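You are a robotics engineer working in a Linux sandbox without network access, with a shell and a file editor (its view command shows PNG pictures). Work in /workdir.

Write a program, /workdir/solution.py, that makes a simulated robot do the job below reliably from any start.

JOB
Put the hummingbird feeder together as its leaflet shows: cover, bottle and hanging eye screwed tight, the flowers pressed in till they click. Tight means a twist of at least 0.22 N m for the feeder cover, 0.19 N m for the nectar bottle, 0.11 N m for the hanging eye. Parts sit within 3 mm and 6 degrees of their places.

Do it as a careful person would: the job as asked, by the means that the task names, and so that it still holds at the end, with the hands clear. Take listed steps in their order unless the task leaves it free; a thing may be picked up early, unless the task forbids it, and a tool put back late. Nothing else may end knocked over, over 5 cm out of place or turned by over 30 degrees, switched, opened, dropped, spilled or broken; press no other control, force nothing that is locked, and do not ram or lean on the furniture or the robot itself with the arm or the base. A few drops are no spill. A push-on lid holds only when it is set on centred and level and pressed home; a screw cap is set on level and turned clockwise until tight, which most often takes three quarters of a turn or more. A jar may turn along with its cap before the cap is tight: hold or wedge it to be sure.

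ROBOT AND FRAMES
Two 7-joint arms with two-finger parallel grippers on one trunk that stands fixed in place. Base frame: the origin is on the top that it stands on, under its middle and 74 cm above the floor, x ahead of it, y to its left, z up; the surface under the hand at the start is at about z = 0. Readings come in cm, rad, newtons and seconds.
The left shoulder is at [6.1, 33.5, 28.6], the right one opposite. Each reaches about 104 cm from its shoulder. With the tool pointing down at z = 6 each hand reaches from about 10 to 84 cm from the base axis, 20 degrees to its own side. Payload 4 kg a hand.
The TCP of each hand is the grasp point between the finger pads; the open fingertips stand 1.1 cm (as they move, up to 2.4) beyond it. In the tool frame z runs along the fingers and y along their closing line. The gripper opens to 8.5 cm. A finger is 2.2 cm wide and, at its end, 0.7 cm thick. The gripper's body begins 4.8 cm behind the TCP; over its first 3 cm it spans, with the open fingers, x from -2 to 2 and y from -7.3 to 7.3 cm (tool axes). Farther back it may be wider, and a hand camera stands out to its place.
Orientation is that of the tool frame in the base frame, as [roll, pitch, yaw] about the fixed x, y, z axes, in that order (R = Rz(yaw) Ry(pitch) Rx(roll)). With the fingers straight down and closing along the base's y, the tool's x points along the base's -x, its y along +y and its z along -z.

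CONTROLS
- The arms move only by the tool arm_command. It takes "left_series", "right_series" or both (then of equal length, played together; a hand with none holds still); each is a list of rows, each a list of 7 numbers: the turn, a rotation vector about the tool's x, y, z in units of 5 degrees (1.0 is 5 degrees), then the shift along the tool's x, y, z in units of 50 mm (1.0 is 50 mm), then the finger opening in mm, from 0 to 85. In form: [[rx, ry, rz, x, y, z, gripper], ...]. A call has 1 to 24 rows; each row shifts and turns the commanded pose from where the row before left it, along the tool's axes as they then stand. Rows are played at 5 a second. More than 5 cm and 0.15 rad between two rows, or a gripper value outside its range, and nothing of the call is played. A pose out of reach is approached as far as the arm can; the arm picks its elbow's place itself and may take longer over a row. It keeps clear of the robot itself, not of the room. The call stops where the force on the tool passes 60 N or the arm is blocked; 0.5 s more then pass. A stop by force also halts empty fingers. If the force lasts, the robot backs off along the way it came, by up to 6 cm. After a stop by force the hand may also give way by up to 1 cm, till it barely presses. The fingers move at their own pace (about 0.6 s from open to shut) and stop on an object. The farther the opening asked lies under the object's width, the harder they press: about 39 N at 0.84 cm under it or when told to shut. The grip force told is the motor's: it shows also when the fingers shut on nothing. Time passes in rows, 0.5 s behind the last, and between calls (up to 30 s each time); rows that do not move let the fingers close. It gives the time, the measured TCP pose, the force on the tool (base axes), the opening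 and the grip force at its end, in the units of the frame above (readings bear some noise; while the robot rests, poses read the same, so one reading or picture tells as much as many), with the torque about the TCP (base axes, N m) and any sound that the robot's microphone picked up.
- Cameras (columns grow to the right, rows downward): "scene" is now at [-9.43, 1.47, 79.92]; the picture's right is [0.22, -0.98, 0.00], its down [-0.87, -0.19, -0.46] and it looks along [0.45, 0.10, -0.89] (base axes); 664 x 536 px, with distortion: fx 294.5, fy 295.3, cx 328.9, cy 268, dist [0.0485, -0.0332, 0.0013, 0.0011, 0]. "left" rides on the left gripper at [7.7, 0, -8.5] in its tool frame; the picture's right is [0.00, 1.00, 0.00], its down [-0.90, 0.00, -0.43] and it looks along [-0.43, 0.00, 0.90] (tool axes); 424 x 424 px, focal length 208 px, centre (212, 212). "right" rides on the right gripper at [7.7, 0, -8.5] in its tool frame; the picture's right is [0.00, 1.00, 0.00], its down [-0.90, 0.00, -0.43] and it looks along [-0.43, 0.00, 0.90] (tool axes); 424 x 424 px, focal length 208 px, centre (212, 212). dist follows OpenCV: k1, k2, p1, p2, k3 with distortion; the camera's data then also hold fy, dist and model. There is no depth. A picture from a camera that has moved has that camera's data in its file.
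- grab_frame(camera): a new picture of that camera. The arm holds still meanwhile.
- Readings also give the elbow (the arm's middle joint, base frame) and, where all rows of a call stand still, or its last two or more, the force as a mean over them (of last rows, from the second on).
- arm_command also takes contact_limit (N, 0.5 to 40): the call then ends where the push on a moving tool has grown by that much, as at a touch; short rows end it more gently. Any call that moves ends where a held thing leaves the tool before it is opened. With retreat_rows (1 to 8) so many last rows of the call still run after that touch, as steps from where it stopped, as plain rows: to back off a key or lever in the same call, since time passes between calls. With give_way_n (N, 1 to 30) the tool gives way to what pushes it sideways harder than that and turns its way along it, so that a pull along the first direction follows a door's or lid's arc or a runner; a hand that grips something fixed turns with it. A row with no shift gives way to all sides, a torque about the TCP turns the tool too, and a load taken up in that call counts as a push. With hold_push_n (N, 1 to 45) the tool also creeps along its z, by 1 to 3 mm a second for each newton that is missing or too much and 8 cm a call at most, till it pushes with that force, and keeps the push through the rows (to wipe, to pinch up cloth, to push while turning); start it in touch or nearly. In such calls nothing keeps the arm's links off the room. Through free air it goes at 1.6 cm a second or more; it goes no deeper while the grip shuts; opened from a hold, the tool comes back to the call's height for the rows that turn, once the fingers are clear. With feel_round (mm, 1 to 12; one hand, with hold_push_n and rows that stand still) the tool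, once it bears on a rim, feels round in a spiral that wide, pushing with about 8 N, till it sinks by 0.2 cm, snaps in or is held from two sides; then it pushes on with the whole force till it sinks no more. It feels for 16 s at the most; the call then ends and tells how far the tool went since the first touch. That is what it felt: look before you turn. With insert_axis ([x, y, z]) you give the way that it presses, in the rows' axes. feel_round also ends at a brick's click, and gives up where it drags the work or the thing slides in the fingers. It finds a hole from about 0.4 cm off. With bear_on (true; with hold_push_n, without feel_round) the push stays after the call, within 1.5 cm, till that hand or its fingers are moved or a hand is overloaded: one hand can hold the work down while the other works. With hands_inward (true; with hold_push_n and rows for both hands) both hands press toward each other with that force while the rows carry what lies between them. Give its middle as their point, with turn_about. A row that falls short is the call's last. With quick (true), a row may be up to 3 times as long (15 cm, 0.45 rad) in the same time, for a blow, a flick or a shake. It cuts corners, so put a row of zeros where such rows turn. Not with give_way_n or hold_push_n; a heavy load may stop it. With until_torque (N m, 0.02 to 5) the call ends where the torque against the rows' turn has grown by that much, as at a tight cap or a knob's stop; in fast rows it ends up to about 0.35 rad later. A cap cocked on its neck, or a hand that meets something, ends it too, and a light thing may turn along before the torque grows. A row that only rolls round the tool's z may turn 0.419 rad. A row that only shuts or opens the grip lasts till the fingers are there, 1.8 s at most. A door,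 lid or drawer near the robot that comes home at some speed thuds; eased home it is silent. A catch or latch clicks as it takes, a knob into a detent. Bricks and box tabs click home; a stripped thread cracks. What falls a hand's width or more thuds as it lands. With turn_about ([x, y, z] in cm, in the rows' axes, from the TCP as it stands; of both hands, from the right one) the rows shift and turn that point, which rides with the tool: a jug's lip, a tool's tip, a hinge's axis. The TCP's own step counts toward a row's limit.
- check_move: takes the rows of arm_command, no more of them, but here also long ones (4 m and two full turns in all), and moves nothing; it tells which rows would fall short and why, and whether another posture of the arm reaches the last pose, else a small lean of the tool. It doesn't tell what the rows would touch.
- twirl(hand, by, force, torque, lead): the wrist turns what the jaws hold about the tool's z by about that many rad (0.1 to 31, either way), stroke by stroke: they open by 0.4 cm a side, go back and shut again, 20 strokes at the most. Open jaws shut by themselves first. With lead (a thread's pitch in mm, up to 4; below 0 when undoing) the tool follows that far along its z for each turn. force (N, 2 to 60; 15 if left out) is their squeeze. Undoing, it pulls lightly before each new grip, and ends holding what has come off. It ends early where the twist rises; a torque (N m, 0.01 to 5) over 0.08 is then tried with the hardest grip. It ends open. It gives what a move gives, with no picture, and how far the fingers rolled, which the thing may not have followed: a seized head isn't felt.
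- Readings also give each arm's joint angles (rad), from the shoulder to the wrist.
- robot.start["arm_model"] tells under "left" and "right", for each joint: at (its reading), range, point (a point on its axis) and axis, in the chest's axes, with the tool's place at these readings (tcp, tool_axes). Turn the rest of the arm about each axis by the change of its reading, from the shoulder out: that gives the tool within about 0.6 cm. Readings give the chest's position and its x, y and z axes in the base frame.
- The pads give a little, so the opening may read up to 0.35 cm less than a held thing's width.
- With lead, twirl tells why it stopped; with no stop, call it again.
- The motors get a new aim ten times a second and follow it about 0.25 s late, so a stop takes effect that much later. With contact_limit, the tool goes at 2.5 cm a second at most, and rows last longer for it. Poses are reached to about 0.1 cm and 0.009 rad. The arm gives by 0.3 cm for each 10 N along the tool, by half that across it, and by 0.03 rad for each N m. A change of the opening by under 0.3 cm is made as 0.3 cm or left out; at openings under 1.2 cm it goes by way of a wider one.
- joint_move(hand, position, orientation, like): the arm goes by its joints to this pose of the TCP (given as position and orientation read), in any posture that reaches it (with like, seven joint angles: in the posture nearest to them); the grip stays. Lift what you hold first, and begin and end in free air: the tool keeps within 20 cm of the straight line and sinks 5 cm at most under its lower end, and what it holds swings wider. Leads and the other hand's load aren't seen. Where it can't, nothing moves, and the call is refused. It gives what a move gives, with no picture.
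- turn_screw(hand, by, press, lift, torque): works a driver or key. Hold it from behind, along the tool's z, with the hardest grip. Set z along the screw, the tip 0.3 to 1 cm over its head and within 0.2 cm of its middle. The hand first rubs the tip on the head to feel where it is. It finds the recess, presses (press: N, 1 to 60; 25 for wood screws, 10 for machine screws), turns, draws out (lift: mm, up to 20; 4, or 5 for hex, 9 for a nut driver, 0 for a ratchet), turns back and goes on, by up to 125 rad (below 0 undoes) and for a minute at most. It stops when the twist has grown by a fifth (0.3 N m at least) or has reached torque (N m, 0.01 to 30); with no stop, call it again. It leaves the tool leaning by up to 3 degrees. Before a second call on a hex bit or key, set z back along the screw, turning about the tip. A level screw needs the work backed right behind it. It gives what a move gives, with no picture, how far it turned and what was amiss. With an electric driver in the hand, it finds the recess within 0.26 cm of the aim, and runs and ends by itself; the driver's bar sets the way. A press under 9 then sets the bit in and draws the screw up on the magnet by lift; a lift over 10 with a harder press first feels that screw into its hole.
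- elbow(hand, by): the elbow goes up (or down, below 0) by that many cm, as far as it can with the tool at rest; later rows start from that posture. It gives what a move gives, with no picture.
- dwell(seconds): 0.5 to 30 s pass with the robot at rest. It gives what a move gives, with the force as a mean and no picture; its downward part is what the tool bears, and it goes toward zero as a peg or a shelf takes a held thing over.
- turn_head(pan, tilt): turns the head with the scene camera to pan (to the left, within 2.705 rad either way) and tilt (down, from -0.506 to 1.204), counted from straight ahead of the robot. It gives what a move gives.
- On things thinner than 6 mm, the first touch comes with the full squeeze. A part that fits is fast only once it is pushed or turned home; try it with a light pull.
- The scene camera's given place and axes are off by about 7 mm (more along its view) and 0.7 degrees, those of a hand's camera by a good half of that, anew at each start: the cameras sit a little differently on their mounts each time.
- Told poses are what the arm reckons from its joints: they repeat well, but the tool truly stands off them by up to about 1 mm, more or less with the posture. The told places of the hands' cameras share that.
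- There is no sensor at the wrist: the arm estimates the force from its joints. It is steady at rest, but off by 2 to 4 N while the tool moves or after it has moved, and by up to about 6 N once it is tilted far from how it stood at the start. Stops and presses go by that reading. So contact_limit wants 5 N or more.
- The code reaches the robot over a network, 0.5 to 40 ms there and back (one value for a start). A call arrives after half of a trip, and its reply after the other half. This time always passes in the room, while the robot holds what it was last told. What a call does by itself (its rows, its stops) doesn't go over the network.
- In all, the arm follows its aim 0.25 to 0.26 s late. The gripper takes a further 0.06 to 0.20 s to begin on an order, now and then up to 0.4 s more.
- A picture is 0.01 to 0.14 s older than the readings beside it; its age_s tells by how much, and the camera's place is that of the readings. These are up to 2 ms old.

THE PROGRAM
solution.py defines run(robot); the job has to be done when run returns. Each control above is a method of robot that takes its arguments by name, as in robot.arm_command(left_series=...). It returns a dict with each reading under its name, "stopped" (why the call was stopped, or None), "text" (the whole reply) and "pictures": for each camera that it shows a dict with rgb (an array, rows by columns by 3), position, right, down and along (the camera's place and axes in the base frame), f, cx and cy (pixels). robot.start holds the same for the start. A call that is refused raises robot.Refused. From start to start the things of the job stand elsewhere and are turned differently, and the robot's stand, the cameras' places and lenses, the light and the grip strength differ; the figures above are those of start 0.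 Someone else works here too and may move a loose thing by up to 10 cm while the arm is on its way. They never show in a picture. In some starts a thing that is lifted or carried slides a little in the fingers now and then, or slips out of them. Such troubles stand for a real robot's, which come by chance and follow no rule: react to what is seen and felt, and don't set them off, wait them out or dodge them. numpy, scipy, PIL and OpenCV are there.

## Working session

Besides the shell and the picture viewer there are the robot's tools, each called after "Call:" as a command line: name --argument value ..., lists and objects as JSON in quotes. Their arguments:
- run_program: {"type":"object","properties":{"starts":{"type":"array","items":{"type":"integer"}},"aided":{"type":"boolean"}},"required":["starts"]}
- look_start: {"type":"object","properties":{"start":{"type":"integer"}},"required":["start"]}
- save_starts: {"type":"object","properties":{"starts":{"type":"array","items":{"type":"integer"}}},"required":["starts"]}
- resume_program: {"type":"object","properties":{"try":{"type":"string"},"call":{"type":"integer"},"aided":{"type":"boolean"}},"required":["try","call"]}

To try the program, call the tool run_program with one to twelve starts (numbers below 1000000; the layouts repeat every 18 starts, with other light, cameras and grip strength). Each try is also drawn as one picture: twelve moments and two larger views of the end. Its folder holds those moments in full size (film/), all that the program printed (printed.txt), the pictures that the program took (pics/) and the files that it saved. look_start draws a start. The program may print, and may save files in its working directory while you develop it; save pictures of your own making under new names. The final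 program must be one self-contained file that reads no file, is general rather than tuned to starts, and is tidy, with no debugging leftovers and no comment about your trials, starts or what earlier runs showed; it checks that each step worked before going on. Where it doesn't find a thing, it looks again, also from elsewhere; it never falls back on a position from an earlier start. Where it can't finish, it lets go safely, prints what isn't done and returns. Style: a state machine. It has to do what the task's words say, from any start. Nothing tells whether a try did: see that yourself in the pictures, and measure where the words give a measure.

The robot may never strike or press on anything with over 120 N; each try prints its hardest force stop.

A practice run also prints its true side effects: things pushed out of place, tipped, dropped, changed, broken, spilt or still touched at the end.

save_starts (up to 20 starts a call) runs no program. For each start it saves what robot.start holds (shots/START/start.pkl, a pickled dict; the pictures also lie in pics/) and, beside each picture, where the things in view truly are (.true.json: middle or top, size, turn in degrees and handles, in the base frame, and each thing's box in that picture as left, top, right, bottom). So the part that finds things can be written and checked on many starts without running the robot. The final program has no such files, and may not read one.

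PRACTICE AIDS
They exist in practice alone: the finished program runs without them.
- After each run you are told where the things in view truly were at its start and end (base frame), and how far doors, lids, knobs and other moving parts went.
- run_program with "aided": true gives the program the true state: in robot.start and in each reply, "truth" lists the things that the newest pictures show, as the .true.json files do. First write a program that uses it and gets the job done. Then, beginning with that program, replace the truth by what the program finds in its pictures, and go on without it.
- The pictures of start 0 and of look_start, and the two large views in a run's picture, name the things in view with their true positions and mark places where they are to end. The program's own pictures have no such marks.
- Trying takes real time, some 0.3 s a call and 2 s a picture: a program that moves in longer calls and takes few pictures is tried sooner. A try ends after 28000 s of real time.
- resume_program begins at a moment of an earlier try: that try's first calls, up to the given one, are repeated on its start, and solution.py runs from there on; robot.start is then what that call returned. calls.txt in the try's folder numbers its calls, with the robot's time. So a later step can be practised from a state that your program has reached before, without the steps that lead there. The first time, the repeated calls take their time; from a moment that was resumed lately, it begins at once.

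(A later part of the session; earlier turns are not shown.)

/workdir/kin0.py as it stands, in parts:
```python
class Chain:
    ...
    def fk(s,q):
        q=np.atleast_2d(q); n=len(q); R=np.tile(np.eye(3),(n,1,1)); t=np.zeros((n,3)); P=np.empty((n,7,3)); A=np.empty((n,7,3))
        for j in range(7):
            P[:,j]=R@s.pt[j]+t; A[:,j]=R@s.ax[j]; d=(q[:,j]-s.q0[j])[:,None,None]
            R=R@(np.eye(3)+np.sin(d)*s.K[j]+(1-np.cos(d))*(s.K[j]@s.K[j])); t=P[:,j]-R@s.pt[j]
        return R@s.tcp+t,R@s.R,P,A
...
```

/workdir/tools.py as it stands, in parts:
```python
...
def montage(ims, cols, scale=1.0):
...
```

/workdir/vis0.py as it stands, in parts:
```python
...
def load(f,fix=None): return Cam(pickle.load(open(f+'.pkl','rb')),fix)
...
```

Call:
resume_program --try "015_start4" --call 197 --aided true

```text
start 4: the program ran to its end; ended at 354 s after 31 calls; force stops 0; side effects: dryer ball was pushed out of place; picture: runs/016_start4/film.png
truly, at the start (base frame, cm): perch ring middle [42.5, 29.5, 1.4], turned -90.0 degrees; ant moat middle [38.9, -17.2, 2.0], turned -90.0 degrees; feeder cover middle [20.6, -21.5, 2.6], turned -33.0 degrees; feeding flower middle [19.8, 23.3, 2.1], turned 99.0 degrees; feeding flower middle [25.6, -0.3, 2.1], turned 0.0 degrees; feeding flower middle [27.3, 36.7, 2.1], turned 55.0 degrees; feeding flower middle [25.6, 21.8, 2.1], turned -58.0 degrees; feeding flower middle [19.5, 38.3, 2.1], turned -89.0 degrees; nectar bottle middle [47.4, -24.0, 9.3], turned -90.0 degrees; hanging eye middle [47.6, -16.2, 1.6], turned -124.0 degrees; folded teal t-shirt middle [44.0, -41.3, 3.1], turned -89.0 degrees; nectar basin middle [31.4, 8.5, 2.6], turned -90.0 degrees; folded blue t-shirt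 middle [43.8, -41.0, 1.0], turned -91.0 degrees; teal board middle [35.9, 6.0, 1.3], turned -90.0 degrees; hummingbird feeder leaflet middle [63.3, 6.0, 13.3], turned -90.0 degrees; wooden tray middle [24.0, -38.0, 1.6], turned -90.0 degrees
truly, at the end (base frame, cm): perch ring middle [32.1, 7.9, 2.0], turned 4.0 degrees; ant moat middle [37.0, -9.0, 2.0], turned 118.0 degrees; feeder cover middle [32.1, 8.1, 5.0], turned 42.0 degrees; feeding flower middle [19.8, 23.3, 2.1], turned 99.0 degrees; feeding flower middle [31.6, 12.3, 4.7], turned 76.0 degrees; feeding flower middle [27.3, 36.7, 2.1], turned 55.0 degrees; feeding flower middle [25.6, 21.8, 2.1], turned -58.0 degrees; feeding flower middle [19.5, 38.3, 2.1], turned -89.0 degrees; nectar bottle middle [32.1, 8.1, 13.1], turned -176.0 degrees; hanging eye middle [48.1, -17.2, 1.6], turned -34.0 degrees; orange t-shirt middle [40.6, 54.8, 3.6], its own corners (two of the hem, then the upper outer ends) [[39.0, 52.6, 0.5], [39.8, 57.8, 0.6], [37.1, 63.2, 0.5], [45.6, 50.1, 0.5]], the middle of its top edge [40.1, 57.6, 6.9], 19% lying open; hummingbird feeder leaflet middle [63.3, 6.0, 13.3], turned -90.0 degrees; folded teal t-shirt middle [44.0, -41.3, 3.1], turned -89.0 degrees; teal board middle [35.9, 6.0, 1.3], turned -90.0 degrees; folded blue t-shirt middle [43.8, -41.0, 1.0], turned -91.0 degrees; dryer ball middle [23.8, 53.2, 3.2], turned -88.0 degrees
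[1.653, 0.782, 1.714, 1.653, -0.768, 1.618, -3.063]
   TRUTH ant moat [38.9, -17.2, 2.0] y-90.0 t0 | hanging eye [47.7, -16.3, 1.6] y-124.0 t101
[5] down t 329.7 [ 39.06 -17.26   3.56] d [ 0.16 -0.06  0.02] dR [-0.21 -0.    0.09] F [-2.7, 2.6, 1.7] T [-0.33, -0.32, 0.21] gap 6.99 0.1 q7 -2.384  hardest press of base, trunk or arm so far: 63 N stops so far: 1
[7] shut t 331.4 [ 39.04 -17.23   3.6 ] d [ 0.14 -0.03  0.06] dR [-0.21 -0.11  0.09] F [-2.4, 2.8, 1.7] T [-0.34, -0.28, 0.19] gap 5.35 39.3 q7 -2.384  hardest press of base, trunk or arm so far: 63 N stops so far: 1
   TRUTH ant moat [38.9, -17.2, 2.0] y-90.0 t0
   TRUTH ant moat [38.8, -17.3, 24.0] y-90.0 t0
[11] over t 335.5 [32.71  5.08 24.93] d [ 0.81 -3.02  0.09] dR [ 0.03 -0.17  0.09] F [-0.6, 1.4, -0.9] T [-0.25, -0.22, 0.15] gap 5.35 39.6 q7 -3.063  right hand out of reach, approached as far as the arm can: row 7 (row 7: joint 6, 7 at its end (1 is at the shoulder); short by 3.1 cm and 0.0 rad) hardest press of base, trunk or arm so far: 63 N stops so far: 1
   TRUTH ant moat [32.6, 5.1, 23.4] y-90.0 t0 | nectar bottle [32.1, 8.1, 13.1] y-176.0 t0
[13] touch t 337.8 [32.76  5.08 23.43] d [0.05 0.   2.8 ] dR [0. 0. 0.] F [-1.4, 2.6, 0.6] T [-0.36, -0.12, 0.24] gap 5.35 39.3 q7 -3.06 stopped in row 9 (right hand): the force on the tool changed by as much as was asked; the  hardest press of base, trunk or arm so far: 63 N stops so far: 1
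   TRUTH ant moat [32.6, 5.1, 21.9] y-90.0 t0 | nectar bottle [32.1, 8.1, 13.1] y-176.0 t0
   TRUTH ant moat [37.0, -9.0, 2.0] y118.0 t180 | nectar bottle [32.1, 8.1, 13.1] y-176.0 t0
   TRUTH ant moat [37.0, -9.0, 2.0] y118.0 t180 | nectar bottle [32.1, 8.1, 13.1] y-176.0 t0
   TRUTH hanging eye [47.7, -16.3, 1.6] y-124.0 t101
   TRUTH hanging eye [47.7, -16.3, 1.6] y-124.0 t101
   TRUTH hanging eye [47.7, -16.3, 1.6] y-124.0 t101
   TRUTH hanging eye [47.8, -16.5, 1.6] y-82.0 t98
   TRUTH hanging eye [48.2, -17.3, 1.6] y-34.0 t99
[0.929, 1.122, 1.264, 2.257, -1.798, 1.389, -0.806]
[1.164, 1.23, 1.641, 1.827, -1.232, 1.548, -3.061]
```

```bash
cd /workdir; d=$(ls -d runs/* | tail -1); sed 's/hardest press.*//' $d/printed.txt | cut -c1-300; tail -1 $d/calls.txt; python3 -c "
from vis0 import *; from tools import montage
ims=[load('$d/'+k).rgb[60:360,62:362][::-1,::-1,::-1] for k in 'm0 m1 m2 m3 m4 m5 m6 m7 e0 e1 e2 e3 e4'.split()]
cv2.imwrite('tmp/a.png',montage(ims,5,1.2))"
```

```text
[1.653, 0.782, 1.714, 1.653, -0.768, 1.618, -3.063]
   TRUTH ant moat [38.9, -17.2, 2.0] y-90.0 t0 | hanging eye [47.7, -16.3, 1.6] y-124.0 t101
[5] down t 329.7 [ 39.06 -17.26   3.56] d [ 0.16 -0.06  0.02] dR [-0.21 -0.    0.09] F [-2.7, 2.6, 1.7] T [-0.33, -0.32, 0.21] gap 6.99 0.1 q7 -2.384  
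[7] shut t 331.4 [ 39.04 -17.23   3.6 ] d [ 0.14 -0.03  0.06] dR [-0.21 -0.11  0.09] F [-2.4, 2.8, 1.7] T [-0.34, -0.28, 0.19] gap 5.35 39.3 q7 -2.384  
   TRUTH ant moat [38.9, -17.2, 2.0] y-90.0 t0
   TRUTH ant moat [38.8, -17.3, 24.0] y-90.0 t0
[11] over t 335.5 [32.71  5.08 24.93] d [ 0.81 -3.02  0.09] dR [ 0.03 -0.17  0.09] F [-0.6, 1.4, -0.9] T [-0.25, -0.22, 0.15] gap 5.35 39.6 q7 -3.063  right hand out of reach, approached as far as the arm can: row 7 (row 7: joint 6, 7 at its end (1 is at the shoulder); short by 3.1 cm and 0.0 rad) 
   TRUTH ant moat [32.6, 5.1, 23.4] y-90.0 t0 | nectar bottle [32.1, 8.1, 13.1] y-176.0 t0
[13] touch t 337.8 [32.76  5.08 23.43] d [0.05 0.   2.8 ] dR [0. 0. 0.] F [-1.4, 2.6, 0.6] T [-0.36, -0.12, 0.24] gap 5.35 39.3 q7 -3.06 stopped in row 9 (right hand): the force on the tool changed by as much as was asked; the  
   TRUTH ant moat [32.6, 5.1, 21.9] y-90.0 t0 | nectar bottle [32.1, 8.1, 13.1] y-176.0 t0
   TRUTH ant moat [37.0, -9.0, 2.0] y118.0 t180 | nectar bottle [32.1, 8.1, 13.1] y-176.0 t0
   TRUTH ant moat [37.0, -9.0, 2.0] y118.0 t180 | nectar bottle [32.1, 8.1, 13.1] y-176.0 t0
   TRUTH hanging eye [47.7, -16.3, 1.6] y-124.0 t101
   TRUTH hanging eye [47.7, -16.3, 1.6] y-124.0 t101
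   TRUTH hanging eye [47.7, -16.3, 1.6] y-124.0 t101
   TRUTH hanging eye [47.8, -16.5, 1.6] y-82.0 t98
   TRUTH hanging eye [48.2, -17.3, 1.6] y-34.0 t99
[0.929, 1.122, 1.264, 2.257, -1.798, 1.389, -0.806]
[1.164, 1.23, 1.641, 1.827, -1.232, 1.548, -3.061]
228 354.4 s arm_command
```

View /workdir/tmp/a.png

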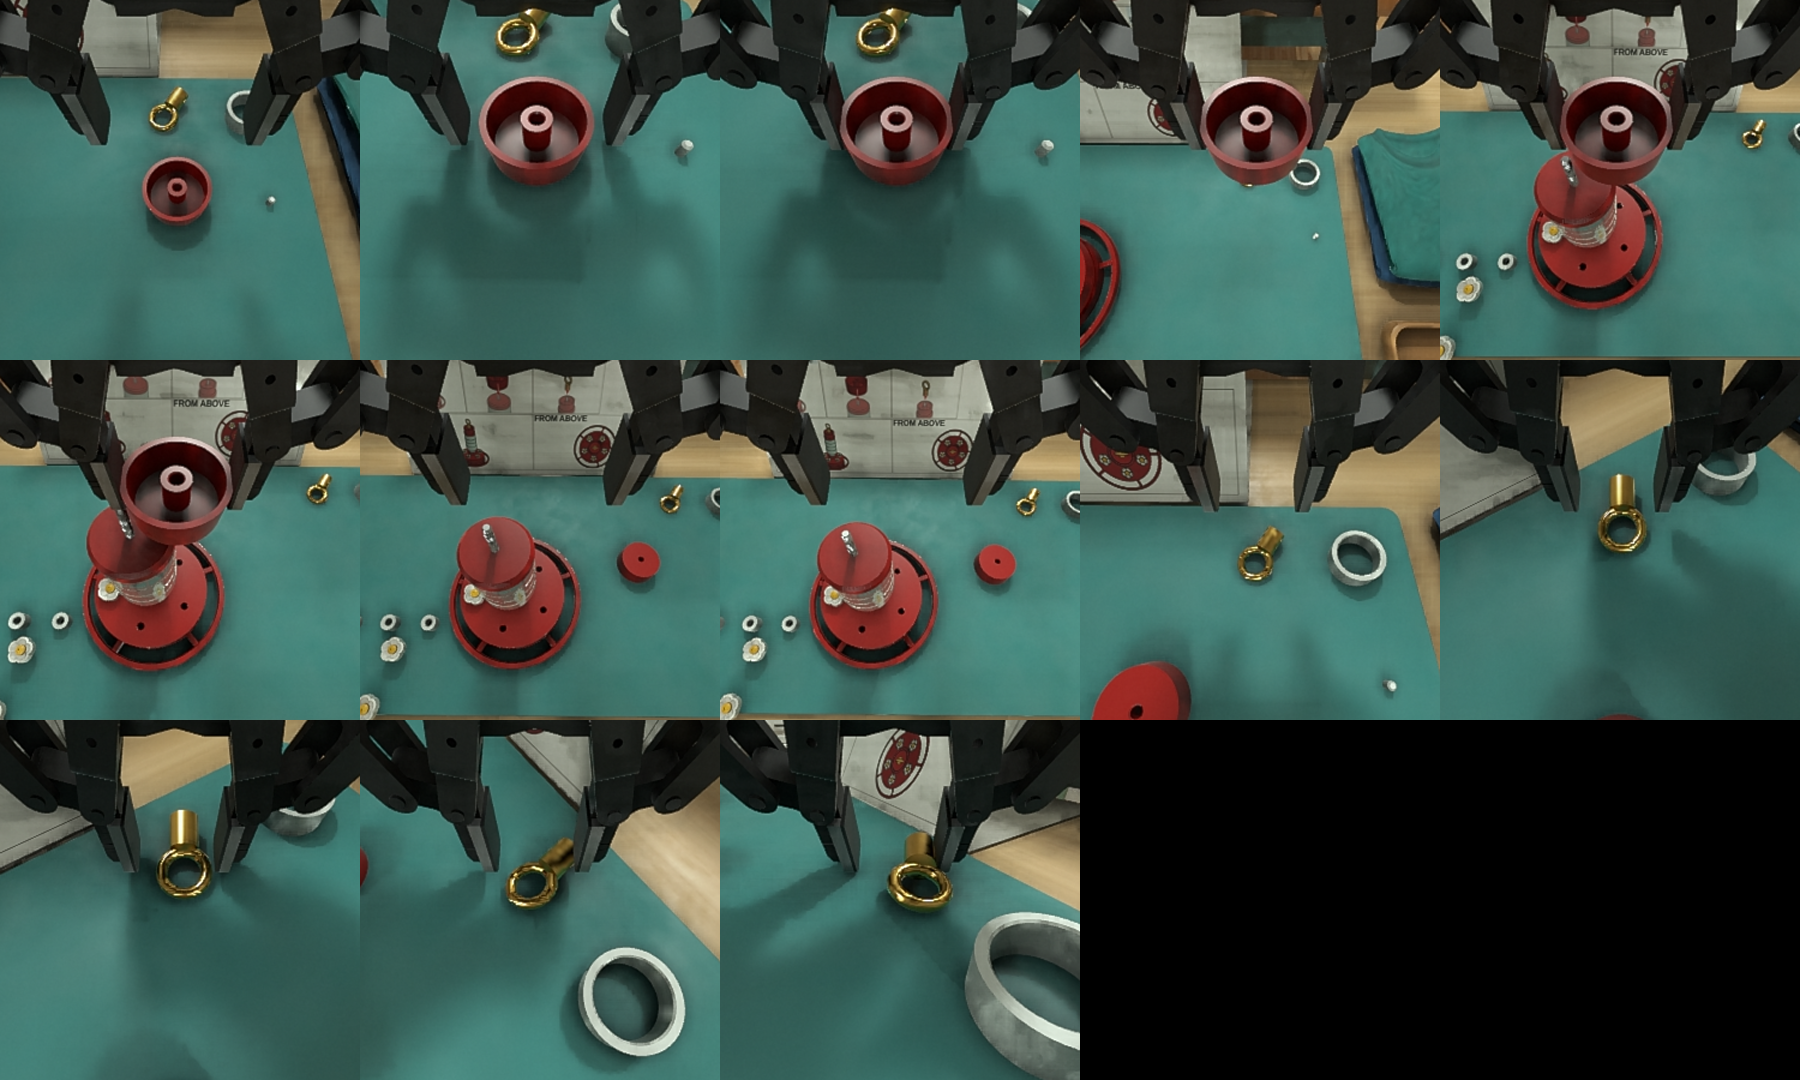

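```bash
cd /workdir; cat > t4.py <<'E'
exec(open('lib1.py').read()); exec(open('kin0.py').read())
S=pickle.load(open('shots/4/start.pkl','rb'))
ch={h:Chain(S['arm_model'][h],S['chest position'],S['chest axes']) for h in ('left','right')}
def follow(c,q,p1,R1,w=np.ones(7),n=40):
    q=np.array(q,float); p0,R0,_,_=c.fk(q); p0=p0[0];R0=R0[0]; rv=Rot.from_matrix(R0.T@R1).as_rotvec()
    for k in range(1,n+1):
        p=p0+(p1-p0)*k/n; R=R0@Rot.from_rotvec(rv*k/n).as_matrix()
        for it in range(2):
            a,B,P,A=c.fk(q); e=np.r_[(p-a[0])/100,Rot.from_matrix(R@B[0].T).as_rotvec()]
            J=np.concatenate([np.cross(A[0],a-P[0])/100,A[0]],1).T
            q=q+w*(J.T@np.linalg.solve((J*w)@J.T+1e-6*np.eye(6),e))
    return q
def rd(f): return pickle.load(open(f+'.pkl','rb'))['reads']
import glob
for run,names,h in (('013',['b0','b1','b2','b4','b5','b6','b7','b8'],'right'),('016','m0 m1 m3 m4 m5 m6 m7 e0 e1 e2 e3 e4'.split(),'right'),('005',['calL%d'%k for k in range(11)],'left')):
    rs=[rd(f'runs/{run}_start4/{n}') for n in names]
    for a,b,n in zip(rs,rs[1:],names[1:]):
        q0=np.array(a[h+'_joint angles']); q1=np.array(b[h+'_joint angles']); p,R,_,_=ch[h].fk(q1)
        q=follow(ch[h],q0,p[0],R[0]); print(n,'moved',q1-q0,'err',q-q1)
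E
python3 t4.py
```

```text
b1 moved [ 0.03  0.07  0.06  0.12  0.07 -0.15 -0.06] err [-0.  0. -0. -0.  0.  0. -0.]
b2 moved [ 0.06  0.09  0.1   0.11  0.11 -0.17 -0.09] err [-0.  0. -0. -0.  0.  0. -0.]
b4 moved [-0.06 -0.1  -0.1  -0.12 -0.13  0.18  0.1 ] err [-0.  0. -0. -0.  0.  0. -0.]
b5 moved [ 0.43 -0.06  0.03  0.06 -0.05 -0.05 -0.42] err [ 0.   -0.    0.01  0.   -0.01 -0.    0.01]
b6 moved [-0.04 -0.07 -0.06 -0.12 -0.08  0.15  0.07] err [-0.  0. -0. -0.  0.  0. -0.]
b7 moved [-0.01 -0.05 -0.03 -0.15 -0.05  0.16  0.06] err [-0.  0. -0. -0.  0.  0. -0.]
b8 moved [ 0.58  0.24  0.23  0.01  0.17 -0.22 -0.42] err [-0.    0.   -0.01 -0.    0.01  0.   -0.01]
m1 moved [-0.08  0.15 -0.18  0.07 -0.23 -0.11  0.13] err [-0.   -0.   -0.01 -0.    0.   -0.01 -0.  ]
m3 moved [ 0.21 -0.33  0.42 -0.3   0.51  0.36 -0.32] err [-0.    0.01  0.01 -0.   -0.01  0.01  0.01]
m4 moved [ 0.18  0.5   0.3  -0.31 -0.48  0.56 -0.36] err [ 0.09 -0.28 -0.36  0.    0.26 -0.36 -0.18]
m5 moved [ 0.01  0.01 -0.03  0.03 -0.   -0.04  0.  ] err [-0.01  0.02  0.02 -0.   -0.01  0.02  0.01]
m6 moved [-0.01 -0.03  0.03 -0.05  0.02  0.04 -0.  ] err [ 0.   -0.01 -0.01  0.    0.01 -0.01 -0.  ]
m7 moved [-0.   -0.02  0.01 -0.01  0.01  0.01  0.  ] err [-0.  0.  0. -0. -0.  0.  0.]
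e0 moved [-0.47 -0.05 -0.47  0.29  0.02 -0.55  0.57] err [-0.02  0.19  0.21 -0.   -0.13  0.24  0.08]
e1 moved [-0.02  0.14 -0.03  0.04 -0.15 -0.   -0.54] err [ 0.    0.    0.    0.   -0.    0.01  0.  ]
e2 moved [-0.    0.04 -0.02  0.01 -0.05 -0.01  0.01] err [-0.   -0.01 -0.01 -0.    0.01 -0.01 -0.  ]
e3 moved [-0.01 -0.14 -0.12  0.    0.1  -0.15  1.53] err [ 0.    0.01  0.01  0.   -0.01  0.02  0.  ]
e4 moved [-0.21 -0.07 -0.18  0.39 -0.55  0.04  0.69] err [ 0.    0.01  0.01  0.   -0.    0.01 -0.  ]Traceback (most recent call last):
  File "/workdir/t4.py", line 16, in <module>
    rs=[rd(f'runs/{run}_start4/{n}') for n in names]
        ~~^^^^^^^^^^^^^^^^^^^^^^^^^^
  File "/workdir/t4.py", line 13, in rd
    def rd(f): return pickle.load(open(f+'.pkl','rb'))['reads']
                      ~~~~~~~~~~~~~~~~~~~~~~~~~~~~~~~~^^^^^^^^^
KeyError: 'reads'
```

```bash
cd /workdir
mkdir -p src; cat > src/a_head.py <<'E'
"""Puts a hummingbird feeder together: ring, cover, five flowers, bottle, ant moat, hanging eye.

Lengths are in cm, angles in rad, forces in N; places are in the robot's base frame.
"""
from dataclasses import dataclass, field, replace

import cv2
import numpy as np
from scipy.ndimage import map_coordinates
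from scipy.spatial.transform import Rotation

UP = np.array([0.0, 0.0, 1.0])
TURN = 2 * np.pi
TABLE_TOP = 0.0
BOARD_TOP = 0.9
BOARD_HALF = np.array([17.0, 35.0])


class Setback(Exception):
    """A step did not work out; the state machine looks again and repeats it."""


class Dropped(Setback):
    """The part is no longer between the fingers."""


# ---------------------------------------------------------------- geometry

def vec(*values):
    return np.array(values, float)


def unit(v):
    return v / np.linalg.norm(v, axis=-1, keepdims=True)


def rot(rotvec):
    return Rotation.from_rotvec(rotvec).as_matrix()


def rotvec(matrix):
    return Rotation.from_matrix(matrix).as_rotvec()


def heading(angle):
    return np.stack([np.cos(angle), np.sin(angle), np.zeros_like(angle)], -1)


def bearing(v):
    return np.arctan2(v[..., 1], v[..., 0])


def wrap(angle, period=TURN):
    return (angle + period / 2) % period - period / 2


def flat_distance(a, b):
    return np.linalg.norm((np.asarray(a) - b)[..., :2], axis=-1)


def tool_axes(azimuth, tilt=0.0):
    """Tool pointing down with its camera toward `azimuth`, then tilted so that the camera rises."""
    return rot(UP * azimuth) @ np.diag([1.0, -1.0, -1.0]) @ rot([0.0, tilt, 0.0])


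@dataclass
class Pose:
    p: np.ndarray
    R: np.ndarray

    def __matmul__(self, other):
        return Pose(self.p + self.R @ other.p, self.R @ other.R)

    def inverse(self):
        return Pose(-self.R.T @ self.p, self.R.T)

    def place(self, points):
        return np.asarray(points) @ self.R.T + self.p

    def moved(self, shift):
        return Pose(self.p + shift, self.R)

    def turned(self, turn, about=None):
        about = self.p if about is None else about
        return Pose(about + rot(turn) @ (self.p - about), rot(turn) @ self.R)

    @property
    def axis(self):
        return self.R[:, 2]

    @property
    def lean(self):
        return np.arccos(np.clip(self.R[2, 2], -1, 1))


def line(start, goal, step=4.0, turn_step=0.13):
    """Poses that lead straight from `start` (left out) to `goal`."""
    turn = rotvec(goal.R @ start.R.T)
    count = int(np.ceil(max(np.linalg.norm(goal.p - start.p) / step, np.linalg.norm(turn) / turn_step, 1)))
    return [Pose(start.p + (goal.p - start.p) * s, rot(turn * s) @ start.R)
            for s in np.arange(1, count + 1) / count]


E
cat > src/b_motion.py <<'E'
# ---------------------------------------------------------------- the robot's body and the room

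def finger_tip(gap):
    """How far the fingertips stand beyond the TCP at this opening."""
    return np.sqrt(5.715 ** 2 - (gap / 2 - 0.55) ** 2) - 3.255


def finger_spheres(gap):
    """Rows of x, y, z, radius in the tool frame that fill the two pads."""
    tip, y = finger_tip(gap), gap / 2
    one = [(x, y + dy, tip, 0.0) for x in (-1.1, 0.0, 1.1) for dy in (0.0, 0.7)]
    one += [(x, y + 0.62, tip - back, 0.62) for x in (-0.5, 0.5) for back in (1.0, 2.0, 3.2)]
    return np.vstack([one, np.array(one) * [1, -1, 1, 1]])


def hand_spheres(gap):
    """The same for the knuckles, the gripper's body, the cameras and the wrist."""
    side = [(0, gap / 2 + 1.9, finger_tip(gap) - 4.8, 1.3), (0, gap / 4 + 3.3, -6.5, 1.5),
            (0, 2, -6.8, 2), (0, 1.5, -9, 2.5), (-5.2, 1.5, -9.3, 0.9), (-5.2, 1.5, -11, 0.9),
            (8.9, 0.6, -9.3, 0.9), (7, 0.6, -9.2, 0.9), (8.9, 0.6, -11, 0.9), (6.5, 3.3, -15.3, 1.7)]
    middle = [(0, 0, -12, 3.8), (5, 0, -13, 2.5), (0, 0, -17, 4.2), (0, 0, -22, 4.4), (0, 0, -27, 4.8)]
    return np.vstack([side, np.array(side) * [1, -1, 1, 1], middle])


class Chain:
    """Kinematics of one arm; every method takes a batch of postures or poses."""

    def __init__(self, model, origin, axes):
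        chest = np.array(axes, float).T
        self.home = np.array(model['at'])
        self.low, self.high = np.array(model['range']).T
        self.points = np.array(model['point']) @ chest.T + origin
        self.axes = unit(np.array(model['axis']) @ chest.T)
        self.skew = np.array([np.cross(np.eye(3), axis) for axis in self.axes])
        self.tool = Pose(chest @ model['tcp'] + origin, chest @ np.array(model['tool_axes']).T)

    def forward(self, q):
        """TCP places, tool axes, and a point on and the direction of every joint's axis."""
        q = np.atleast_2d(q)
        R, shift = np.tile(np.eye(3), (len(q), 1, 1)), np.zeros((len(q), 3))
        points, axes = np.empty((2, len(q), 7, 3))
        for j, skew in enumerate(self.skew):
            points[:, j], axes[:, j] = R @ self.points[j] + shift, R @ self.axes[j]
            angle = (q[:, j] - self.home[j])[:, None, None]
            R = R @ (np.eye(3) + np.sin(angle) * skew + (1 - np.cos(angle)) * (skew @ skew))
            shift = points[:, j] - R @ self.points[j]
        return R @ self.tool.p + shift, R @ self.tool.R, points, axes

    def step(self, q, p, R, drift=0.0, damping=1e-5):
        """Least change of the joints toward the poses (as the arm itself does it), and the miss before it."""
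        tcp, tool, points, axes = self.forward(q)
        miss = np.hstack([(p - tcp) / 100, rotvec(R @ tool.transpose(0, 2, 1))])
        Jt = np.concatenate([np.cross(axes, tcp[:, None] - points) / 100, axes], 2)
        J = Jt.transpose(0, 2, 1)
        drift = np.broadcast_to(drift, q.shape)[..., None]
        change = (Jt @ np.linalg.solve(J @ Jt + damping * np.eye(6), miss[..., None] - J @ drift) + drift)[..., 0]
        return change / np.maximum(1, np.abs(change).max(1, keepdims=True) / 0.4), np.linalg.norm(miss, axis=1)

    def solve(self, p, R):
        """Postures with the elbow high and the joints off their ends; NaN where a pose is out of reach."""
        q = np.tile(vec(0, 0.6, 0, 1.7, 0, 0.9, 0), (len(p), 1))
        q[:, 0] = bearing(p - 31 * R[:, :, 2] - self.points[0]) * np.sign(self.axes[0, 2])
        for k in range(50):
            drift = np.maximum(self.low + 0.5 - q, 0) - np.maximum(q - self.high + 0.5, 0)
            drift[:, 2] -= 0.3 * q[:, 2]
            change, miss = self.step(q, p, R, drift * (k < 42), 1e-3)
            q = wrap(q + change)
            q[:, 1::2] = np.clip(q[:, 1::2], self.low[1::2], self.high[1::2])
        return np.where(miss[:, None] < 2e-3, q, np.nan)

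    def follow(self, q, path):
        """The postures that the arm takes when it runs through `path` from the posture q."""
        q, postures = np.atleast_2d(q), []
        for pose in path:
            for _ in range(3):
                change, miss = self.step(q, pose.p[None], pose.R[None])
                q = q + change
            postures.append(q[0] if miss[0] < 2e-3 else np.full(7, np.nan))
        return np.array(postures)

    def slack(self, q):
        """Least way that a joint has left to its end, or to a stretched elbow or wrist."""
        ends = np.minimum(q - self.low, self.high - q).min(-1)
        return np.nan_to_num(np.minimum(ends, np.abs(q[..., [3, 5]]).min(-1) - 0.25), nan=-1.0)

    def link_spheres(self, q):
        """Spheres along the upper arm and the forearm, in the base frame."""
        _, _, points, _ = self.forward(q)
        shoulder, elbow, wrist = points[:, 1:2], points[:, 3:4], points[:, 5:6]
        share = np.linspace(0.25, 1, 5)[None, :, None]
        centres = np.hstack([shoulder + (elbow - shoulder) * share, elbow + (wrist - elbow) * share])
        return np.concatenate([centres, np.full(centres.shape[:2] + (1,), 5.3)], 2)


def spheres_at(spheres, p, R):
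    """Tool-frame spheres carried to a batch of poses."""
    centres = spheres[:, :3] @ R.transpose(0, 2, 1) + p[:, None]
    return np.concatenate([centres, np.broadcast_to(spheres[:, 3:], centres.shape[:2] + (1,))], 2)


def block(centre, top, half=(0.0, 0.0), radius=0.0):
    """An obstacle that stands on the table: a box with rounded corners, or a cylinder."""
    return (centre[0], centre[1], half[0], half[1], radius, top)


def clearance(spheres, blocks):
    """Least gap between each set of spheres and the blocks or the table."""
    blocks = np.array(blocks)
    centre, radius = spheres[..., None, :3], spheres[..., None, 3]
    beside = np.linalg.norm(np.maximum(np.abs(centre[..., :2] - blocks[:, :2]) - blocks[:, 2:4], 0), axis=-1)
    beside, above = beside - blocks[:, 4], centre[..., 2] - blocks[:, 5]
    inside = np.where((beside <= 0) & (above < 0), above, 0)
    gap = np.hypot(np.maximum(beside, 0), np.maximum(above, 0)) + inside - radius
    return np.minimum(gap.min(-1), spheres[..., 2] - spheres[..., 3] - TABLE_TOP).min(-1)


class Link:
    """The connection to the robot; keeps the newest readings."""

    def __init__(self, robot):
        self.robot, self.last = robot, robot.start

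    def call(self, control, **arguments):
        try:
            reply = getattr(self.robot, control)(**arguments)
        except self.robot.Refused as refusal:
            raise Setback(f'{control} was refused: {refusal}')
        if 'left_position' in reply:
            self.last = reply
        return reply


class Arm:
    """One arm with its gripper. All moves start from the measured pose."""

    def __init__(self, link, side, obstacles):
        start = link.last
        self.link, self.side, self.obstacles = link, side, obstacles
        self.chain = Chain(start['arm_model'][side], start['chest position'], start['chest axes'])
        self.other = None
        self.opening = 8.5
        self.load = np.empty((0, 4))

    def reading(self, name):
        return np.array(self.link.last[f'{self.side}_{name}'], float)

    @property
    def pose(self):
        return Pose(self.reading('position'), Rotation.from_euler('xyz', self.reading('orientation')).as_matrix())

    @property
    def joints(self):
        return self.reading('joint angles')

    @property
    def gap(self):
        return float(self.reading('finger_gap'))

    # ---- moves

    def play(self, path, **options):
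        """Runs through the poses; returns the reply to the last call."""
        rows, before = [], self.pose
        for pose in path:
            step = before.inverse() @ pose
            rows.append([*(np.degrees(rotvec(step.R)) / 5), *(step.p / 5), self.opening * 10])
            before = pose
        for first in range(0, len(rows), 24):
            series = np.round(rows[first:first + 24], 5).tolist()
            reply = self.link.call('arm_command', **{self.side + '_series': series}, **options)
            if reply['stopped']:
                break
        return reply

    def run(self, path):
        """A move through free air, which has to arrive."""
        reply = self.play(path)
        if len(self.load) and self.gap < 0.15:
            raise Dropped('the part slipped out of the fingers')
        if reply['stopped'] or np.linalg.norm(self.pose.p - path[-1].p) > 1.2:
            raise Setback(f'the {self.side} arm did not arrive: {reply["stopped"]}')

    def go(self, goal, step=3.0):
        self.run(line(self.pose, goal, step))

    def shift(self, by, step=3.0):
        self.go(self.pose.moved(by), step)

    def settle(self, goal, tolerance=0.04):
        """Works off what friction in the joints leaves of the way to a near goal."""
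        for _ in range(5):
            miss = goal.inverse() @ self.pose
            if np.linalg.norm(miss.p) < tolerance and np.linalg.norm(rotvec(miss.R)) < 0.012:
                break
            self.go(goal)

    def touch(self, way, force=6.0):
        """Moves slowly until the tool meets something; tells whether it did."""
        here = self.pose
        return bool(self.play(line(here, here.moved(way), 0.3), contact_limit=force)['stopped'])

    def hold_still(self, rows, **options):
        return self.play([self.pose] * rows, **options)

    def roll_path(self, angle, step=0.3):
        here, count = self.pose, int(np.ceil(abs(angle) / step))
        return [here.turned(here.axis * angle * k / count) for k in range(1, count + 1)]

    def set_opening(self, opening):
        self.opening = opening
        self.hold_still(1)

    # ---- planning

    def free_space(self, q, blocks=None, gap=None, load=None):
        """Per posture, the least clearance; the bulky parts of the arm are given a wider berth."""
        blocks = self.obstacles() if blocks is None else blocks
        gap = max(self.gap, self.opening) if gap is None else gap
        load = self.load if load is None else load
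        q = np.nan_to_num(np.atleast_2d(q))
        p, R, _, _ = self.chain.forward(q)
        fingers = spheres_at(np.vstack([finger_spheres(gap), load]), p, R)
        hand, links = spheres_at(hand_spheres(gap), p, R), self.chain.link_spheres(q)
        other_q = self.other.joints
        other_p, other_R, _, _ = self.other.chain.forward(other_q)
        other = np.hstack([spheres_at(hand_spheres(8.5), other_p, other_R), self.other.chain.link_spheres(other_q)])[0]
        body = np.hstack([hand, links])
        apart = np.linalg.norm(body[:, :, None, :3] - other[:, :3], axis=-1) - body[:, :, None, 3] - other[:, 3]
        trunk = [block(self.other.chain.points[0], 34, radius=5.5), block((0, 0), 80, radius=4)]
        own_base = block(self.chain.points[0], 34, radius=5.2)
        return np.min([clearance(fingers, blocks + trunk + [own_base]),
                       clearance(hand, blocks + trunk + [own_base]) - 0.4,
                       clearance(links, blocks + trunk) - 2, apart.min((1, 2)) - 2], 0)

    def rate(self, poses, blocks, gap, load=None):
        """Postures for the poses, and a cost for each that is infinite where it can't be taken."""
        p, R = np.array([pose.p for pose in poses]), np.array([pose.R for pose in poses])
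        q = self.chain.solve(p, R)
        slack, room = self.chain.slack(q), self.free_space(q, blocks, gap, load)
        cost = 2 * np.maximum(0.45 - slack, 0) + 0.3 * np.abs(q[:, 2]) + 2 * np.maximum(0.5 - room, 0)
        return q, np.where((slack > 0.06) & (room > 0.05), cost, np.inf)

    def passable(self, postures, path):
        """Whether a way keeps off the joints' ends and off things, except as near as its ends lie."""
        if self.chain.slack(postures).min() < min(0.04, self.chain.slack(postures[0]) - 0.01):
            return False
        room, p = self.free_space(postures), np.array([pose.p for pose in path])
        from_start, from_end = np.linalg.norm(p - p[0], axis=1), np.linalg.norm(p - p[-1], axis=1)
        needed = np.minimum(1.5, np.minimum(room[0] + 0.25 * from_start, room[-1] + 0.25 * from_end) - 0.2)
        return bool((room >= needed).all())

    def swing(self, start, goal, twist):
        """Poses on an arc round the shoulder, along which the tool twists by about `twist` round the vertical."""
        quaternion = Rotation.from_matrix(goal.R @ start.R.T).as_quat()
        twist += wrap(2 * np.arctan2(quaternion[2], quaternion[3]) - twist)
        rest = rotvec(rot(-UP * twist) @ goal.R @ start.R.T)
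        base = self.chain.points[0] * [1, 1, 0]
        a, b = start.p - base, goal.p - base
        sweep, radii = wrap(bearing(b) - bearing(a)), (np.hypot(*a[:2]), np.hypot(*b[:2]))
        length = np.linalg.norm([sweep * max(radii), radii[1] - radii[0], b[2] - a[2]])
        count = int(np.ceil(max(length / 3.5, np.hypot(twist, np.linalg.norm(rest) * 1.2) / 0.135, 1)))
        return [Pose(base + heading(bearing(a) + sweep * s) * np.interp(s, (0, 1), radii) + UP * (a + (b - a) * s),
                     rot(UP * twist * s) @ rot(rest * s) @ start.R) for s in np.arange(1, count + 1) / count]

    def travel(self, goal, posture=None):
        """Goes to the goal over the lowest free way and arrives in about the given posture."""
        posture = self.chain.solve(goal.p[None], goal.R[None])[0] if posture is None else posture
        if np.isnan(posture).any():
            raise Setback(f'the {self.side} arm does not reach there')
        start, q = self.pose, self.joints
        tools = self.chain.forward(np.linspace(q, posture, 30))[1]
        twist = rotvec(tools[1:] @ tools[:-1].transpose(0, 2, 1))[:, 2].sum()
        lowest = max(start.p[2], goal.p[2])
        ways = [(start.moved(UP * max(z - start.p[2], 0)), goal.moved(UP * max(z - goal.p[2], 0)))
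                for z in (0, lowest, lowest + 3, lowest + 7, lowest + 12, lowest + 18, lowest + 26)]
        for top, over in ways:
            path = self.climb(start, top) + self.swing(top, over, twist) + self.climb(over, goal)
            postures = self.chain.follow(q, path)
            if (np.abs(postures[-1] - posture).max() < 0.9 and self.passable(np.vstack([q, postures]), [start] + path)
                    and self.chain.slack(postures[-1]) > min(0.25, self.chain.slack(posture) - 0.05)):
                return self.run(path)
        for top, over in ways:
            rise, descent = self.climb(start, top), self.climb(over, goal)
            rising = np.vstack([q, self.chain.follow(q, rise).reshape(-1, 7)])
            sinking = np.vstack([posture, self.chain.follow(posture, self.climb(goal, over)).reshape(-1, 7)])[::-1]
            postures = np.vstack([rising, np.linspace(rising[-1], sinking[0], 25), sinking])
            if not np.isnan(postures).any() and self.passable(
                    postures, [Pose(*pose) for pose in zip(*self.chain.forward(postures)[:2])]):
                if rise:
                    self.run(rise)
                self.link.call('joint_move', hand=self.side, position=over.p.tolist(), like=sinking[0].tolist(),
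                               orientation=Rotation.from_matrix(over.R).as_euler('xyz').tolist())
                if np.linalg.norm(self.pose.p - over.p) > 1.2:
                    raise Setback(f'the {self.side} arm did not arrive')
                return self.run(descent or [goal])
        raise Setback(f'no free way for the {self.side} arm')

    @staticmethod
    def climb(start, goal):
        return line(start, goal, 3.0) if np.linalg.norm(goal.p - start.p) > 0.01 else []


E
cat > dbg.py <<'E'
import pickle, time
np.set_printoptions(precision=2,suppress=True,linewidth=170)
def show(a,tag,goal=None):
    l=a.link.last;h=a.side
    extra=[x[:200] for x in l['text'].split('\n') if not x.startswith(('stopped in','t:','left_','right_','chest','head','left joints','right joints','hardest','stops so'))]
    print(tag,'t',l['t'],a.pose.p,*(['d',a.pose.p-goal.p,'dR',np.degrees(rotvec(a.pose.R@goal.R.T))] if goal else []),'F',l[h+'_ft_force'],'Tz',l[h+'_wrist_torque'][2],'gap',l[h+'_finger_gap'],l[h+'_grip_force'],'q',a.joints,(l['stopped'] or '')[:110],*extra)
def pic(link,c,name=None,*names):
    r=link.call('grab_frame',camera=c); p=r['pictures'][c]
    if name:
        pickle.dump(dict(p,truth=r.get('truth'),reads={k:v for k,v in r.items() if k!='pictures'}),open(name+'.pkl','wb'))
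    out=[t for t in r.get('truth') or [] if any(n in t['name'] for n in names)]
    if names: print('   TRUTH',' | '.join(f"{t['name'].split()[-1]} {t['centre']} y{t['yaw']} t{t['tilt']}" for t in out))
    return out
def setup(robot,blocks):
    link=Link(robot)
    if 'arm_model' not in link.last: print('no model',list(link.last))
    L,R=Arm(link,'left',lambda:blocks),Arm(link,'right',lambda:blocks); L.other,R.other=R,L
    for a in (L,R): a.opening=0 if a.reading('grip_force')>8 else min(a.gap,8.5)
    return link,L,R
def room(bx,by):
    return [block((bx,by),.9,(17,35)),block((bx,by+50),11.5,(19,13.5)),block((bx+8,by-47),4.5,(12,11)),block((bx-11.9,by-44),3.3,(4.6,6.5)),block((bx+11.5,by-30),2.4,radius=2.1),block((bx+2.5,by-31),2.5,radius=.3)]+[block((bx+27.7+z/2,by),z+7,(10,22)) for z in (0,7,14,21)]
E
cat > mk.sh <<'E'
#!/bin/bash
cat src/a_head.py src/b_motion.py dbg.py $1 > solution.py
E
cat > last.sh <<'E'
#!/bin/bash
d=$(ls -d runs/* | tail -1); echo $d; cut -c1-${1:-260} $d/printed.txt; tail -1 $d/calls.txt
E
chmod +x last.sh
cat > e.py <<'E'
def run(robot):
    B=room(35.9,6)+[block((32,8.1),21.5,radius=3),block((32,8.1),7,radius=8.5)]
    link,L,R=setup(robot,B)
    t=time.time(); g=Pose(vec(38.9,-17.2,9),tool_axes(np.pi/2+1.0)); R.opening=7; R.travel(g); show(R,'above',g); print(time.time()-t)
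    g=g.moved(UP*(1.5+finger_tip(5.4)-9)); R.go(g.moved(UP),2); show(R,'down',g)
    for k in range(3): R.go(g); show(R,'settle',g)
    R.set_opening(0); show(R,'shut',g); pic(link,'right','m0','moat'); h=R.pose.p[2]-.9
    off=R.pose.inverse().place(vec(38.9,-17.2,.9)); print(off)
    R.load=np.array([[0,0,1.5,2.7]])
    b=vec(32,8.1,0); g=Pose(b+UP*(23.5+h),tool_axes(np.pi/2+2.0)); R.shift(UP*2); R.travel(g); show(R,'over',g); t=pic(link,'right','m1','moat','bottle')
    b=vec(*[x for x in t if 'bottle' in x['name']][0]['centre'])*[1,1,0]
    for z in (23,22.6,22.3,22,21.8):
        g=Pose(b+UP*(z+h),g.R); R.go(g); show(R,'z',g)
    pic(link,'right','m2','moat','bottle')
    print(R.touch(-UP*4)); show(R,'touch',g); pic(link,'right','m3','moat','bottle')
E
./mk.sh e.py
```

```text
(no output)
```

Call:
resume_program --try "015_start4" --call 197 --aided true

```text
start 4: the program ran to its end; ended at 349 s after 21 calls; force stops 0; side effects: dryer ball was pushed out of place; hb moat is still touched; picture: runs/017_start4/film.png
truly, at the start (base frame, cm): perch ring middle [42.5, 29.5, 1.4], turned -90.0 degrees; ant moat middle [38.9, -17.2, 2.0], turned -90.0 degrees; feeder cover middle [20.6, -21.5, 2.6], turned -33.0 degrees; feeding flower middle [19.8, 23.3, 2.1], turned 99.0 degrees; feeding flower middle [25.6, -0.3, 2.1], turned 0.0 degrees; feeding flower middle [27.3, 36.7, 2.1], turned 55.0 degrees; feeding flower middle [25.6, 21.8, 2.1], turned -58.0 degrees; feeding flower middle [19.5, 38.3, 2.1], turned -89.0 degrees; nectar bottle middle [47.4, -24.0, 9.3], turned -90.0 degrees; hanging eye middle [47.6, -16.2, 1.6], turned -124.0 degrees; folded teal t-shirt middle [44.0, -41.3, 3.1], turned -89.0 degrees; nectar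 basin middle [31.4, 8.5, 2.6], turned -90.0 degrees; folded blue t-shirt middle [43.8, -41.0, 1.0], turned -91.0 degrees; teal board middle [35.9, 6.0, 1.3], turned -90.0 degrees; hummingbird feeder leaflet middle [63.3, 6.0, 13.3], turned -90.0 degrees; wooden tray middle [24.0, -38.0, 1.6], turned -90.0 degrees
truly, at the end (base frame, cm): perch ring middle [32.1, 7.9, 2.0], turned 4.0 degrees; ant moat middle [32.1, 8.1, 19.1], turned -33.0 degrees; feeder cover middle [32.1, 8.1, 5.0], turned 42.0 degrees; feeding flower middle [19.8, 23.3, 2.1], turned 99.0 degrees; feeding flower middle [31.6, 12.3, 4.7], turned 76.0 degrees; feeding flower middle [27.3, 36.7, 2.1], turned 55.0 degrees; feeding flower middle [25.6, 21.8, 2.1], turned -58.0 degrees; feeding flower middle [19.5, 38.3, 2.1], turned -89.0 degrees; nectar bottle middle [32.1, 8.1, 13.1], turned -176.0 degrees; hanging eye middle [47.7, -16.3, 1.6], turned -124.0 degrees; nectar basin middle [32.1, 8.1, 2.6], turned 3.0 degrees; teal board middle [35.9, 6.0, 1.3], turned -90.0 degrees; orange t-shirt middle [40.6, 54.8, 3.6], its own corners (two of the hem, then the upper outer ends) [[39.0, 52.6, 0.5], [39.8, 57.8, 0.6], [37.1, 63.2, 0.5], [45.6, 50.1, 0.5]], the middle of its top edge [40.1, 57.6, 6.9], 19% lying open; dryer ball middle [23.8, 53.2, 3.2], turned -88.0 degrees; wash basket middle [35.5, 55.5, 2.8], turned -90.0 degrees; hummingbird feeder leaflet middle [63.3, 6.0, 13.3], turned -90.0 degrees
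above t 328.3 [ 38.87 -17.15   8.97] d [-0.03  0.05 -0.03] dR [-0.38  0.11 -0.22] F [-0.3, 2.7, 1.4] Tz 0.21 gap 6.99 0.0 q [-0.19  0.69 -0.93  2.06  0.79  0.81  1.34] 
6.864578723907471
down t 329.4 [ 38.86 -17.23   4.58] d [-0.04 -0.03  1.04] dR [0.15 0.18 0.41] F [-2.1, 1.5, 0.9] Tz 0.26 gap 6.99 0.2 q [-0.12  0.76 -0.82  2.1   0.91  0.69  1.26] 
settle t 330.2 [ 38.96 -17.28   3.56] d [ 0.06 -0.08  0.02] dR [ 0.04  0.11 -0.22] F [-1.9, 2.4, 0.9] Tz 0.3 gap 6.99 0.0 q [-0.1   0.78 -0.79  2.1   0.94  0.67  1.23] 
settle t 330.9 [ 38.9  -17.14   3.54] d [ 0.    0.06 -0.  ] dR [ 0.22 -0.35 -0.1 ] F [-1.8, 2.3, 1.6] Tz 0.2 gap 6.99 0.0 q [-0.09  0.77 -0.78  2.11  0.95  0.65  1.21] 
settle t 331.6 [ 38.88 -17.17   3.54] d [-0.02  0.03 -0.  ] dR [-0.38  0.11 -0.1 ] F [-2.4, 2.7, 0.4] Tz 0.15 gap 6.99 0.1 q [-0.09  0.78 -0.79  2.1   0.94  0.67  1.22] 
shut t 333.3 [ 38.88 -17.21   3.57] d [-0.02 -0.01  0.03] dR [-0.41  0.06  0.18] F [-2.6, 2.1, 0.6] Tz 0.1 gap 5.35 39.5 q [-0.09  0.78 -0.79  2.1   0.94  0.67  1.23] 
   TRUTH moat [38.9, -17.2, 2.0] y-90.0 t0
[-0.    0.04  2.67]
over t 341.4 [32.12  8.11 26.2 ] d [0.12 0.01 0.03] dR [ 0.11 -0.01  0.14] F [-0.5, 2.2, 0.9] Tz 0.29 gap 5.35 39.7 q [ 0.96  0.46 -0.07  1.41  0.03  1.27  2.55] 
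   TRUTH moat [32.1, 8.1, 24.7] y-33.0 t1 | bottle [32.1, 8.1, 13.1] y-176.0 t0
z t 342.2 [32.04  8.11 25.61] d [-0.06  0.01 -0.06] dR [0.19 0.09 0.14] F [-1.1, 1.7, -0.5] Tz 0.3 gap 5.35 39.9 q [ 0.96  0.46 -0.07  1.42  0.03  1.26  2.54] 
z t 342.9 [32.02  8.11 25.3 ] d [-0.08  0.01  0.03] dR [0.08 0.04 0.14] F [-1.2, 2.0, 0.3] Tz 0.36 gap 5.35 39.6 q [ 0.96  0.47 -0.07  1.43  0.03  1.25  2.54] 
z t 343.8 [32.18  8.11 24.99] d [0.08 0.01 0.02] dR [-0.23  0.02 -0.26] F [-1.6, 2.2, 1.1] Tz 0.29 gap 5.35 39.4 q [ 0.96  0.47 -0.07  1.43  0.03  1.24  2.54] 
z t 344.5 [32.06  8.08 24.68] d [-0.04 -0.02  0.01] dR [-0.23  0.02 -0.26] F [-1.0, 2.9, 1.4] Tz 0.34 gap 5.35 39.6 q [ 0.96  0.47 -0.07  1.44  0.03  1.24  2.53] 
z t 345.2 [32.17  8.11 24.51] d [0.07 0.01 0.04] dR [0.34 0.03 0.19] F [-1.2, 1.8, 1.4] Tz 0.27 gap 5.35 39.6 q [ 0.95  0.47 -0.07  1.45  0.03  1.22  2.55] 
   TRUTH moat [32.1, 8.1, 23.0] y-33.0 t1 | bottle [32.1, 8.1, 13.1] y-176.0 t0
False
touch t 348.6 [32.15  8.12 20.7 ] d [ 0.05  0.02 -3.77] dR [ 0.13 -0.07  0.25] F [-1.8, 0.9, 6.2] Tz 0.31 gap 5.35 39.2 q [ 0.97  0.51 -0.04  1.52  0.02  1.11  2.55] 
   TRUTH moat [32.1, 8.1, 19.1] y-33.0 t1 | bottle [32.1, 8.1, 13.1] y-176.0 t0
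```

```bash
cd /workdir
tail -1 runs/017_start4/calls.txt; cat > e.py <<'E'
def run(robot):
    B=room(35.9,6)+[block((32.1,8.1),20.2,radius=2.9),block((32.1,8.1),21.45,radius=.3),block((32.1,8.1),7,radius=8.5)]
    link,L,R=setup(robot,B)
    R.set_opening(7); R.shift(UP*7); pic(link,'right','t0','moat','bottle')
    a=np.radians(146); tl=np.radians(101); ax=heading(a)*np.sin(tl)+UP*np.cos(tl); foot=vec(47.7,-16.3,1.62)-2.4*ax
    best=[]
    for side in (0,1):
      for rel in np.radians([90,80]):
        t=tl-rel
        Rm=tool_axes(a,-t) if side==0 else tool_axes(a+np.pi,t)
        gp=foot+0.8*ax
        g=Pose(gp-Rm@vec(0,0,finger_tip(1.55)-0.62),Rm)
        q,c=R.rate([g.moved(-g.axis*4),g],B,3.6); 
        turn=np.cross(ax,UP); turn=unit(turn)*tl
        ps=[g.turned(turn,foot).turned(UP*b,foot).moved(vec(32.1,8.1,22)-foot) for b in np.arange(24)*TURN/24]
        q2,c2=R.rate(ps,B,1.55); k=c2.argmin(); print(side,rel,q[1],c,c2,q2[k],ps[k].axis); best.append((c.sum()+c2[k]+(side==0)*-5+(rel<1.5)*5,g,q[0],ps[k],q2[k]))
    _,g,q,pl,q2=min(best,key=lambda b:b[0])
    R.opening=3.8; R.travel(g.moved(-g.axis*4),q); show(R,'pre',g); pic(link,'right','e0','eye')
    R.go(g.moved(-g.axis*.5),2); R.go(g); show(R,'at',g); pic(link,'right','e1','eye'); R.set_opening(0); show(R,'shut',g); pic(link,'right','e2','eye')
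    R.shift(UP*3);  pic(link,'right','e3','eye')
    R.load=np.array([[*g.inverse().place(foot+3.3*ax),1.5]])
    R.travel(pl.moved(UP*2),q2); show(R,'over',pl); pic(link,'right','e4','eye','bottle')
    R.go(pl); show(R,'over',pl); pic(link,'right','e5','eye','bottle')
E
./mk.sh e.py
```

```text
218 348.6 s grab_frame
```

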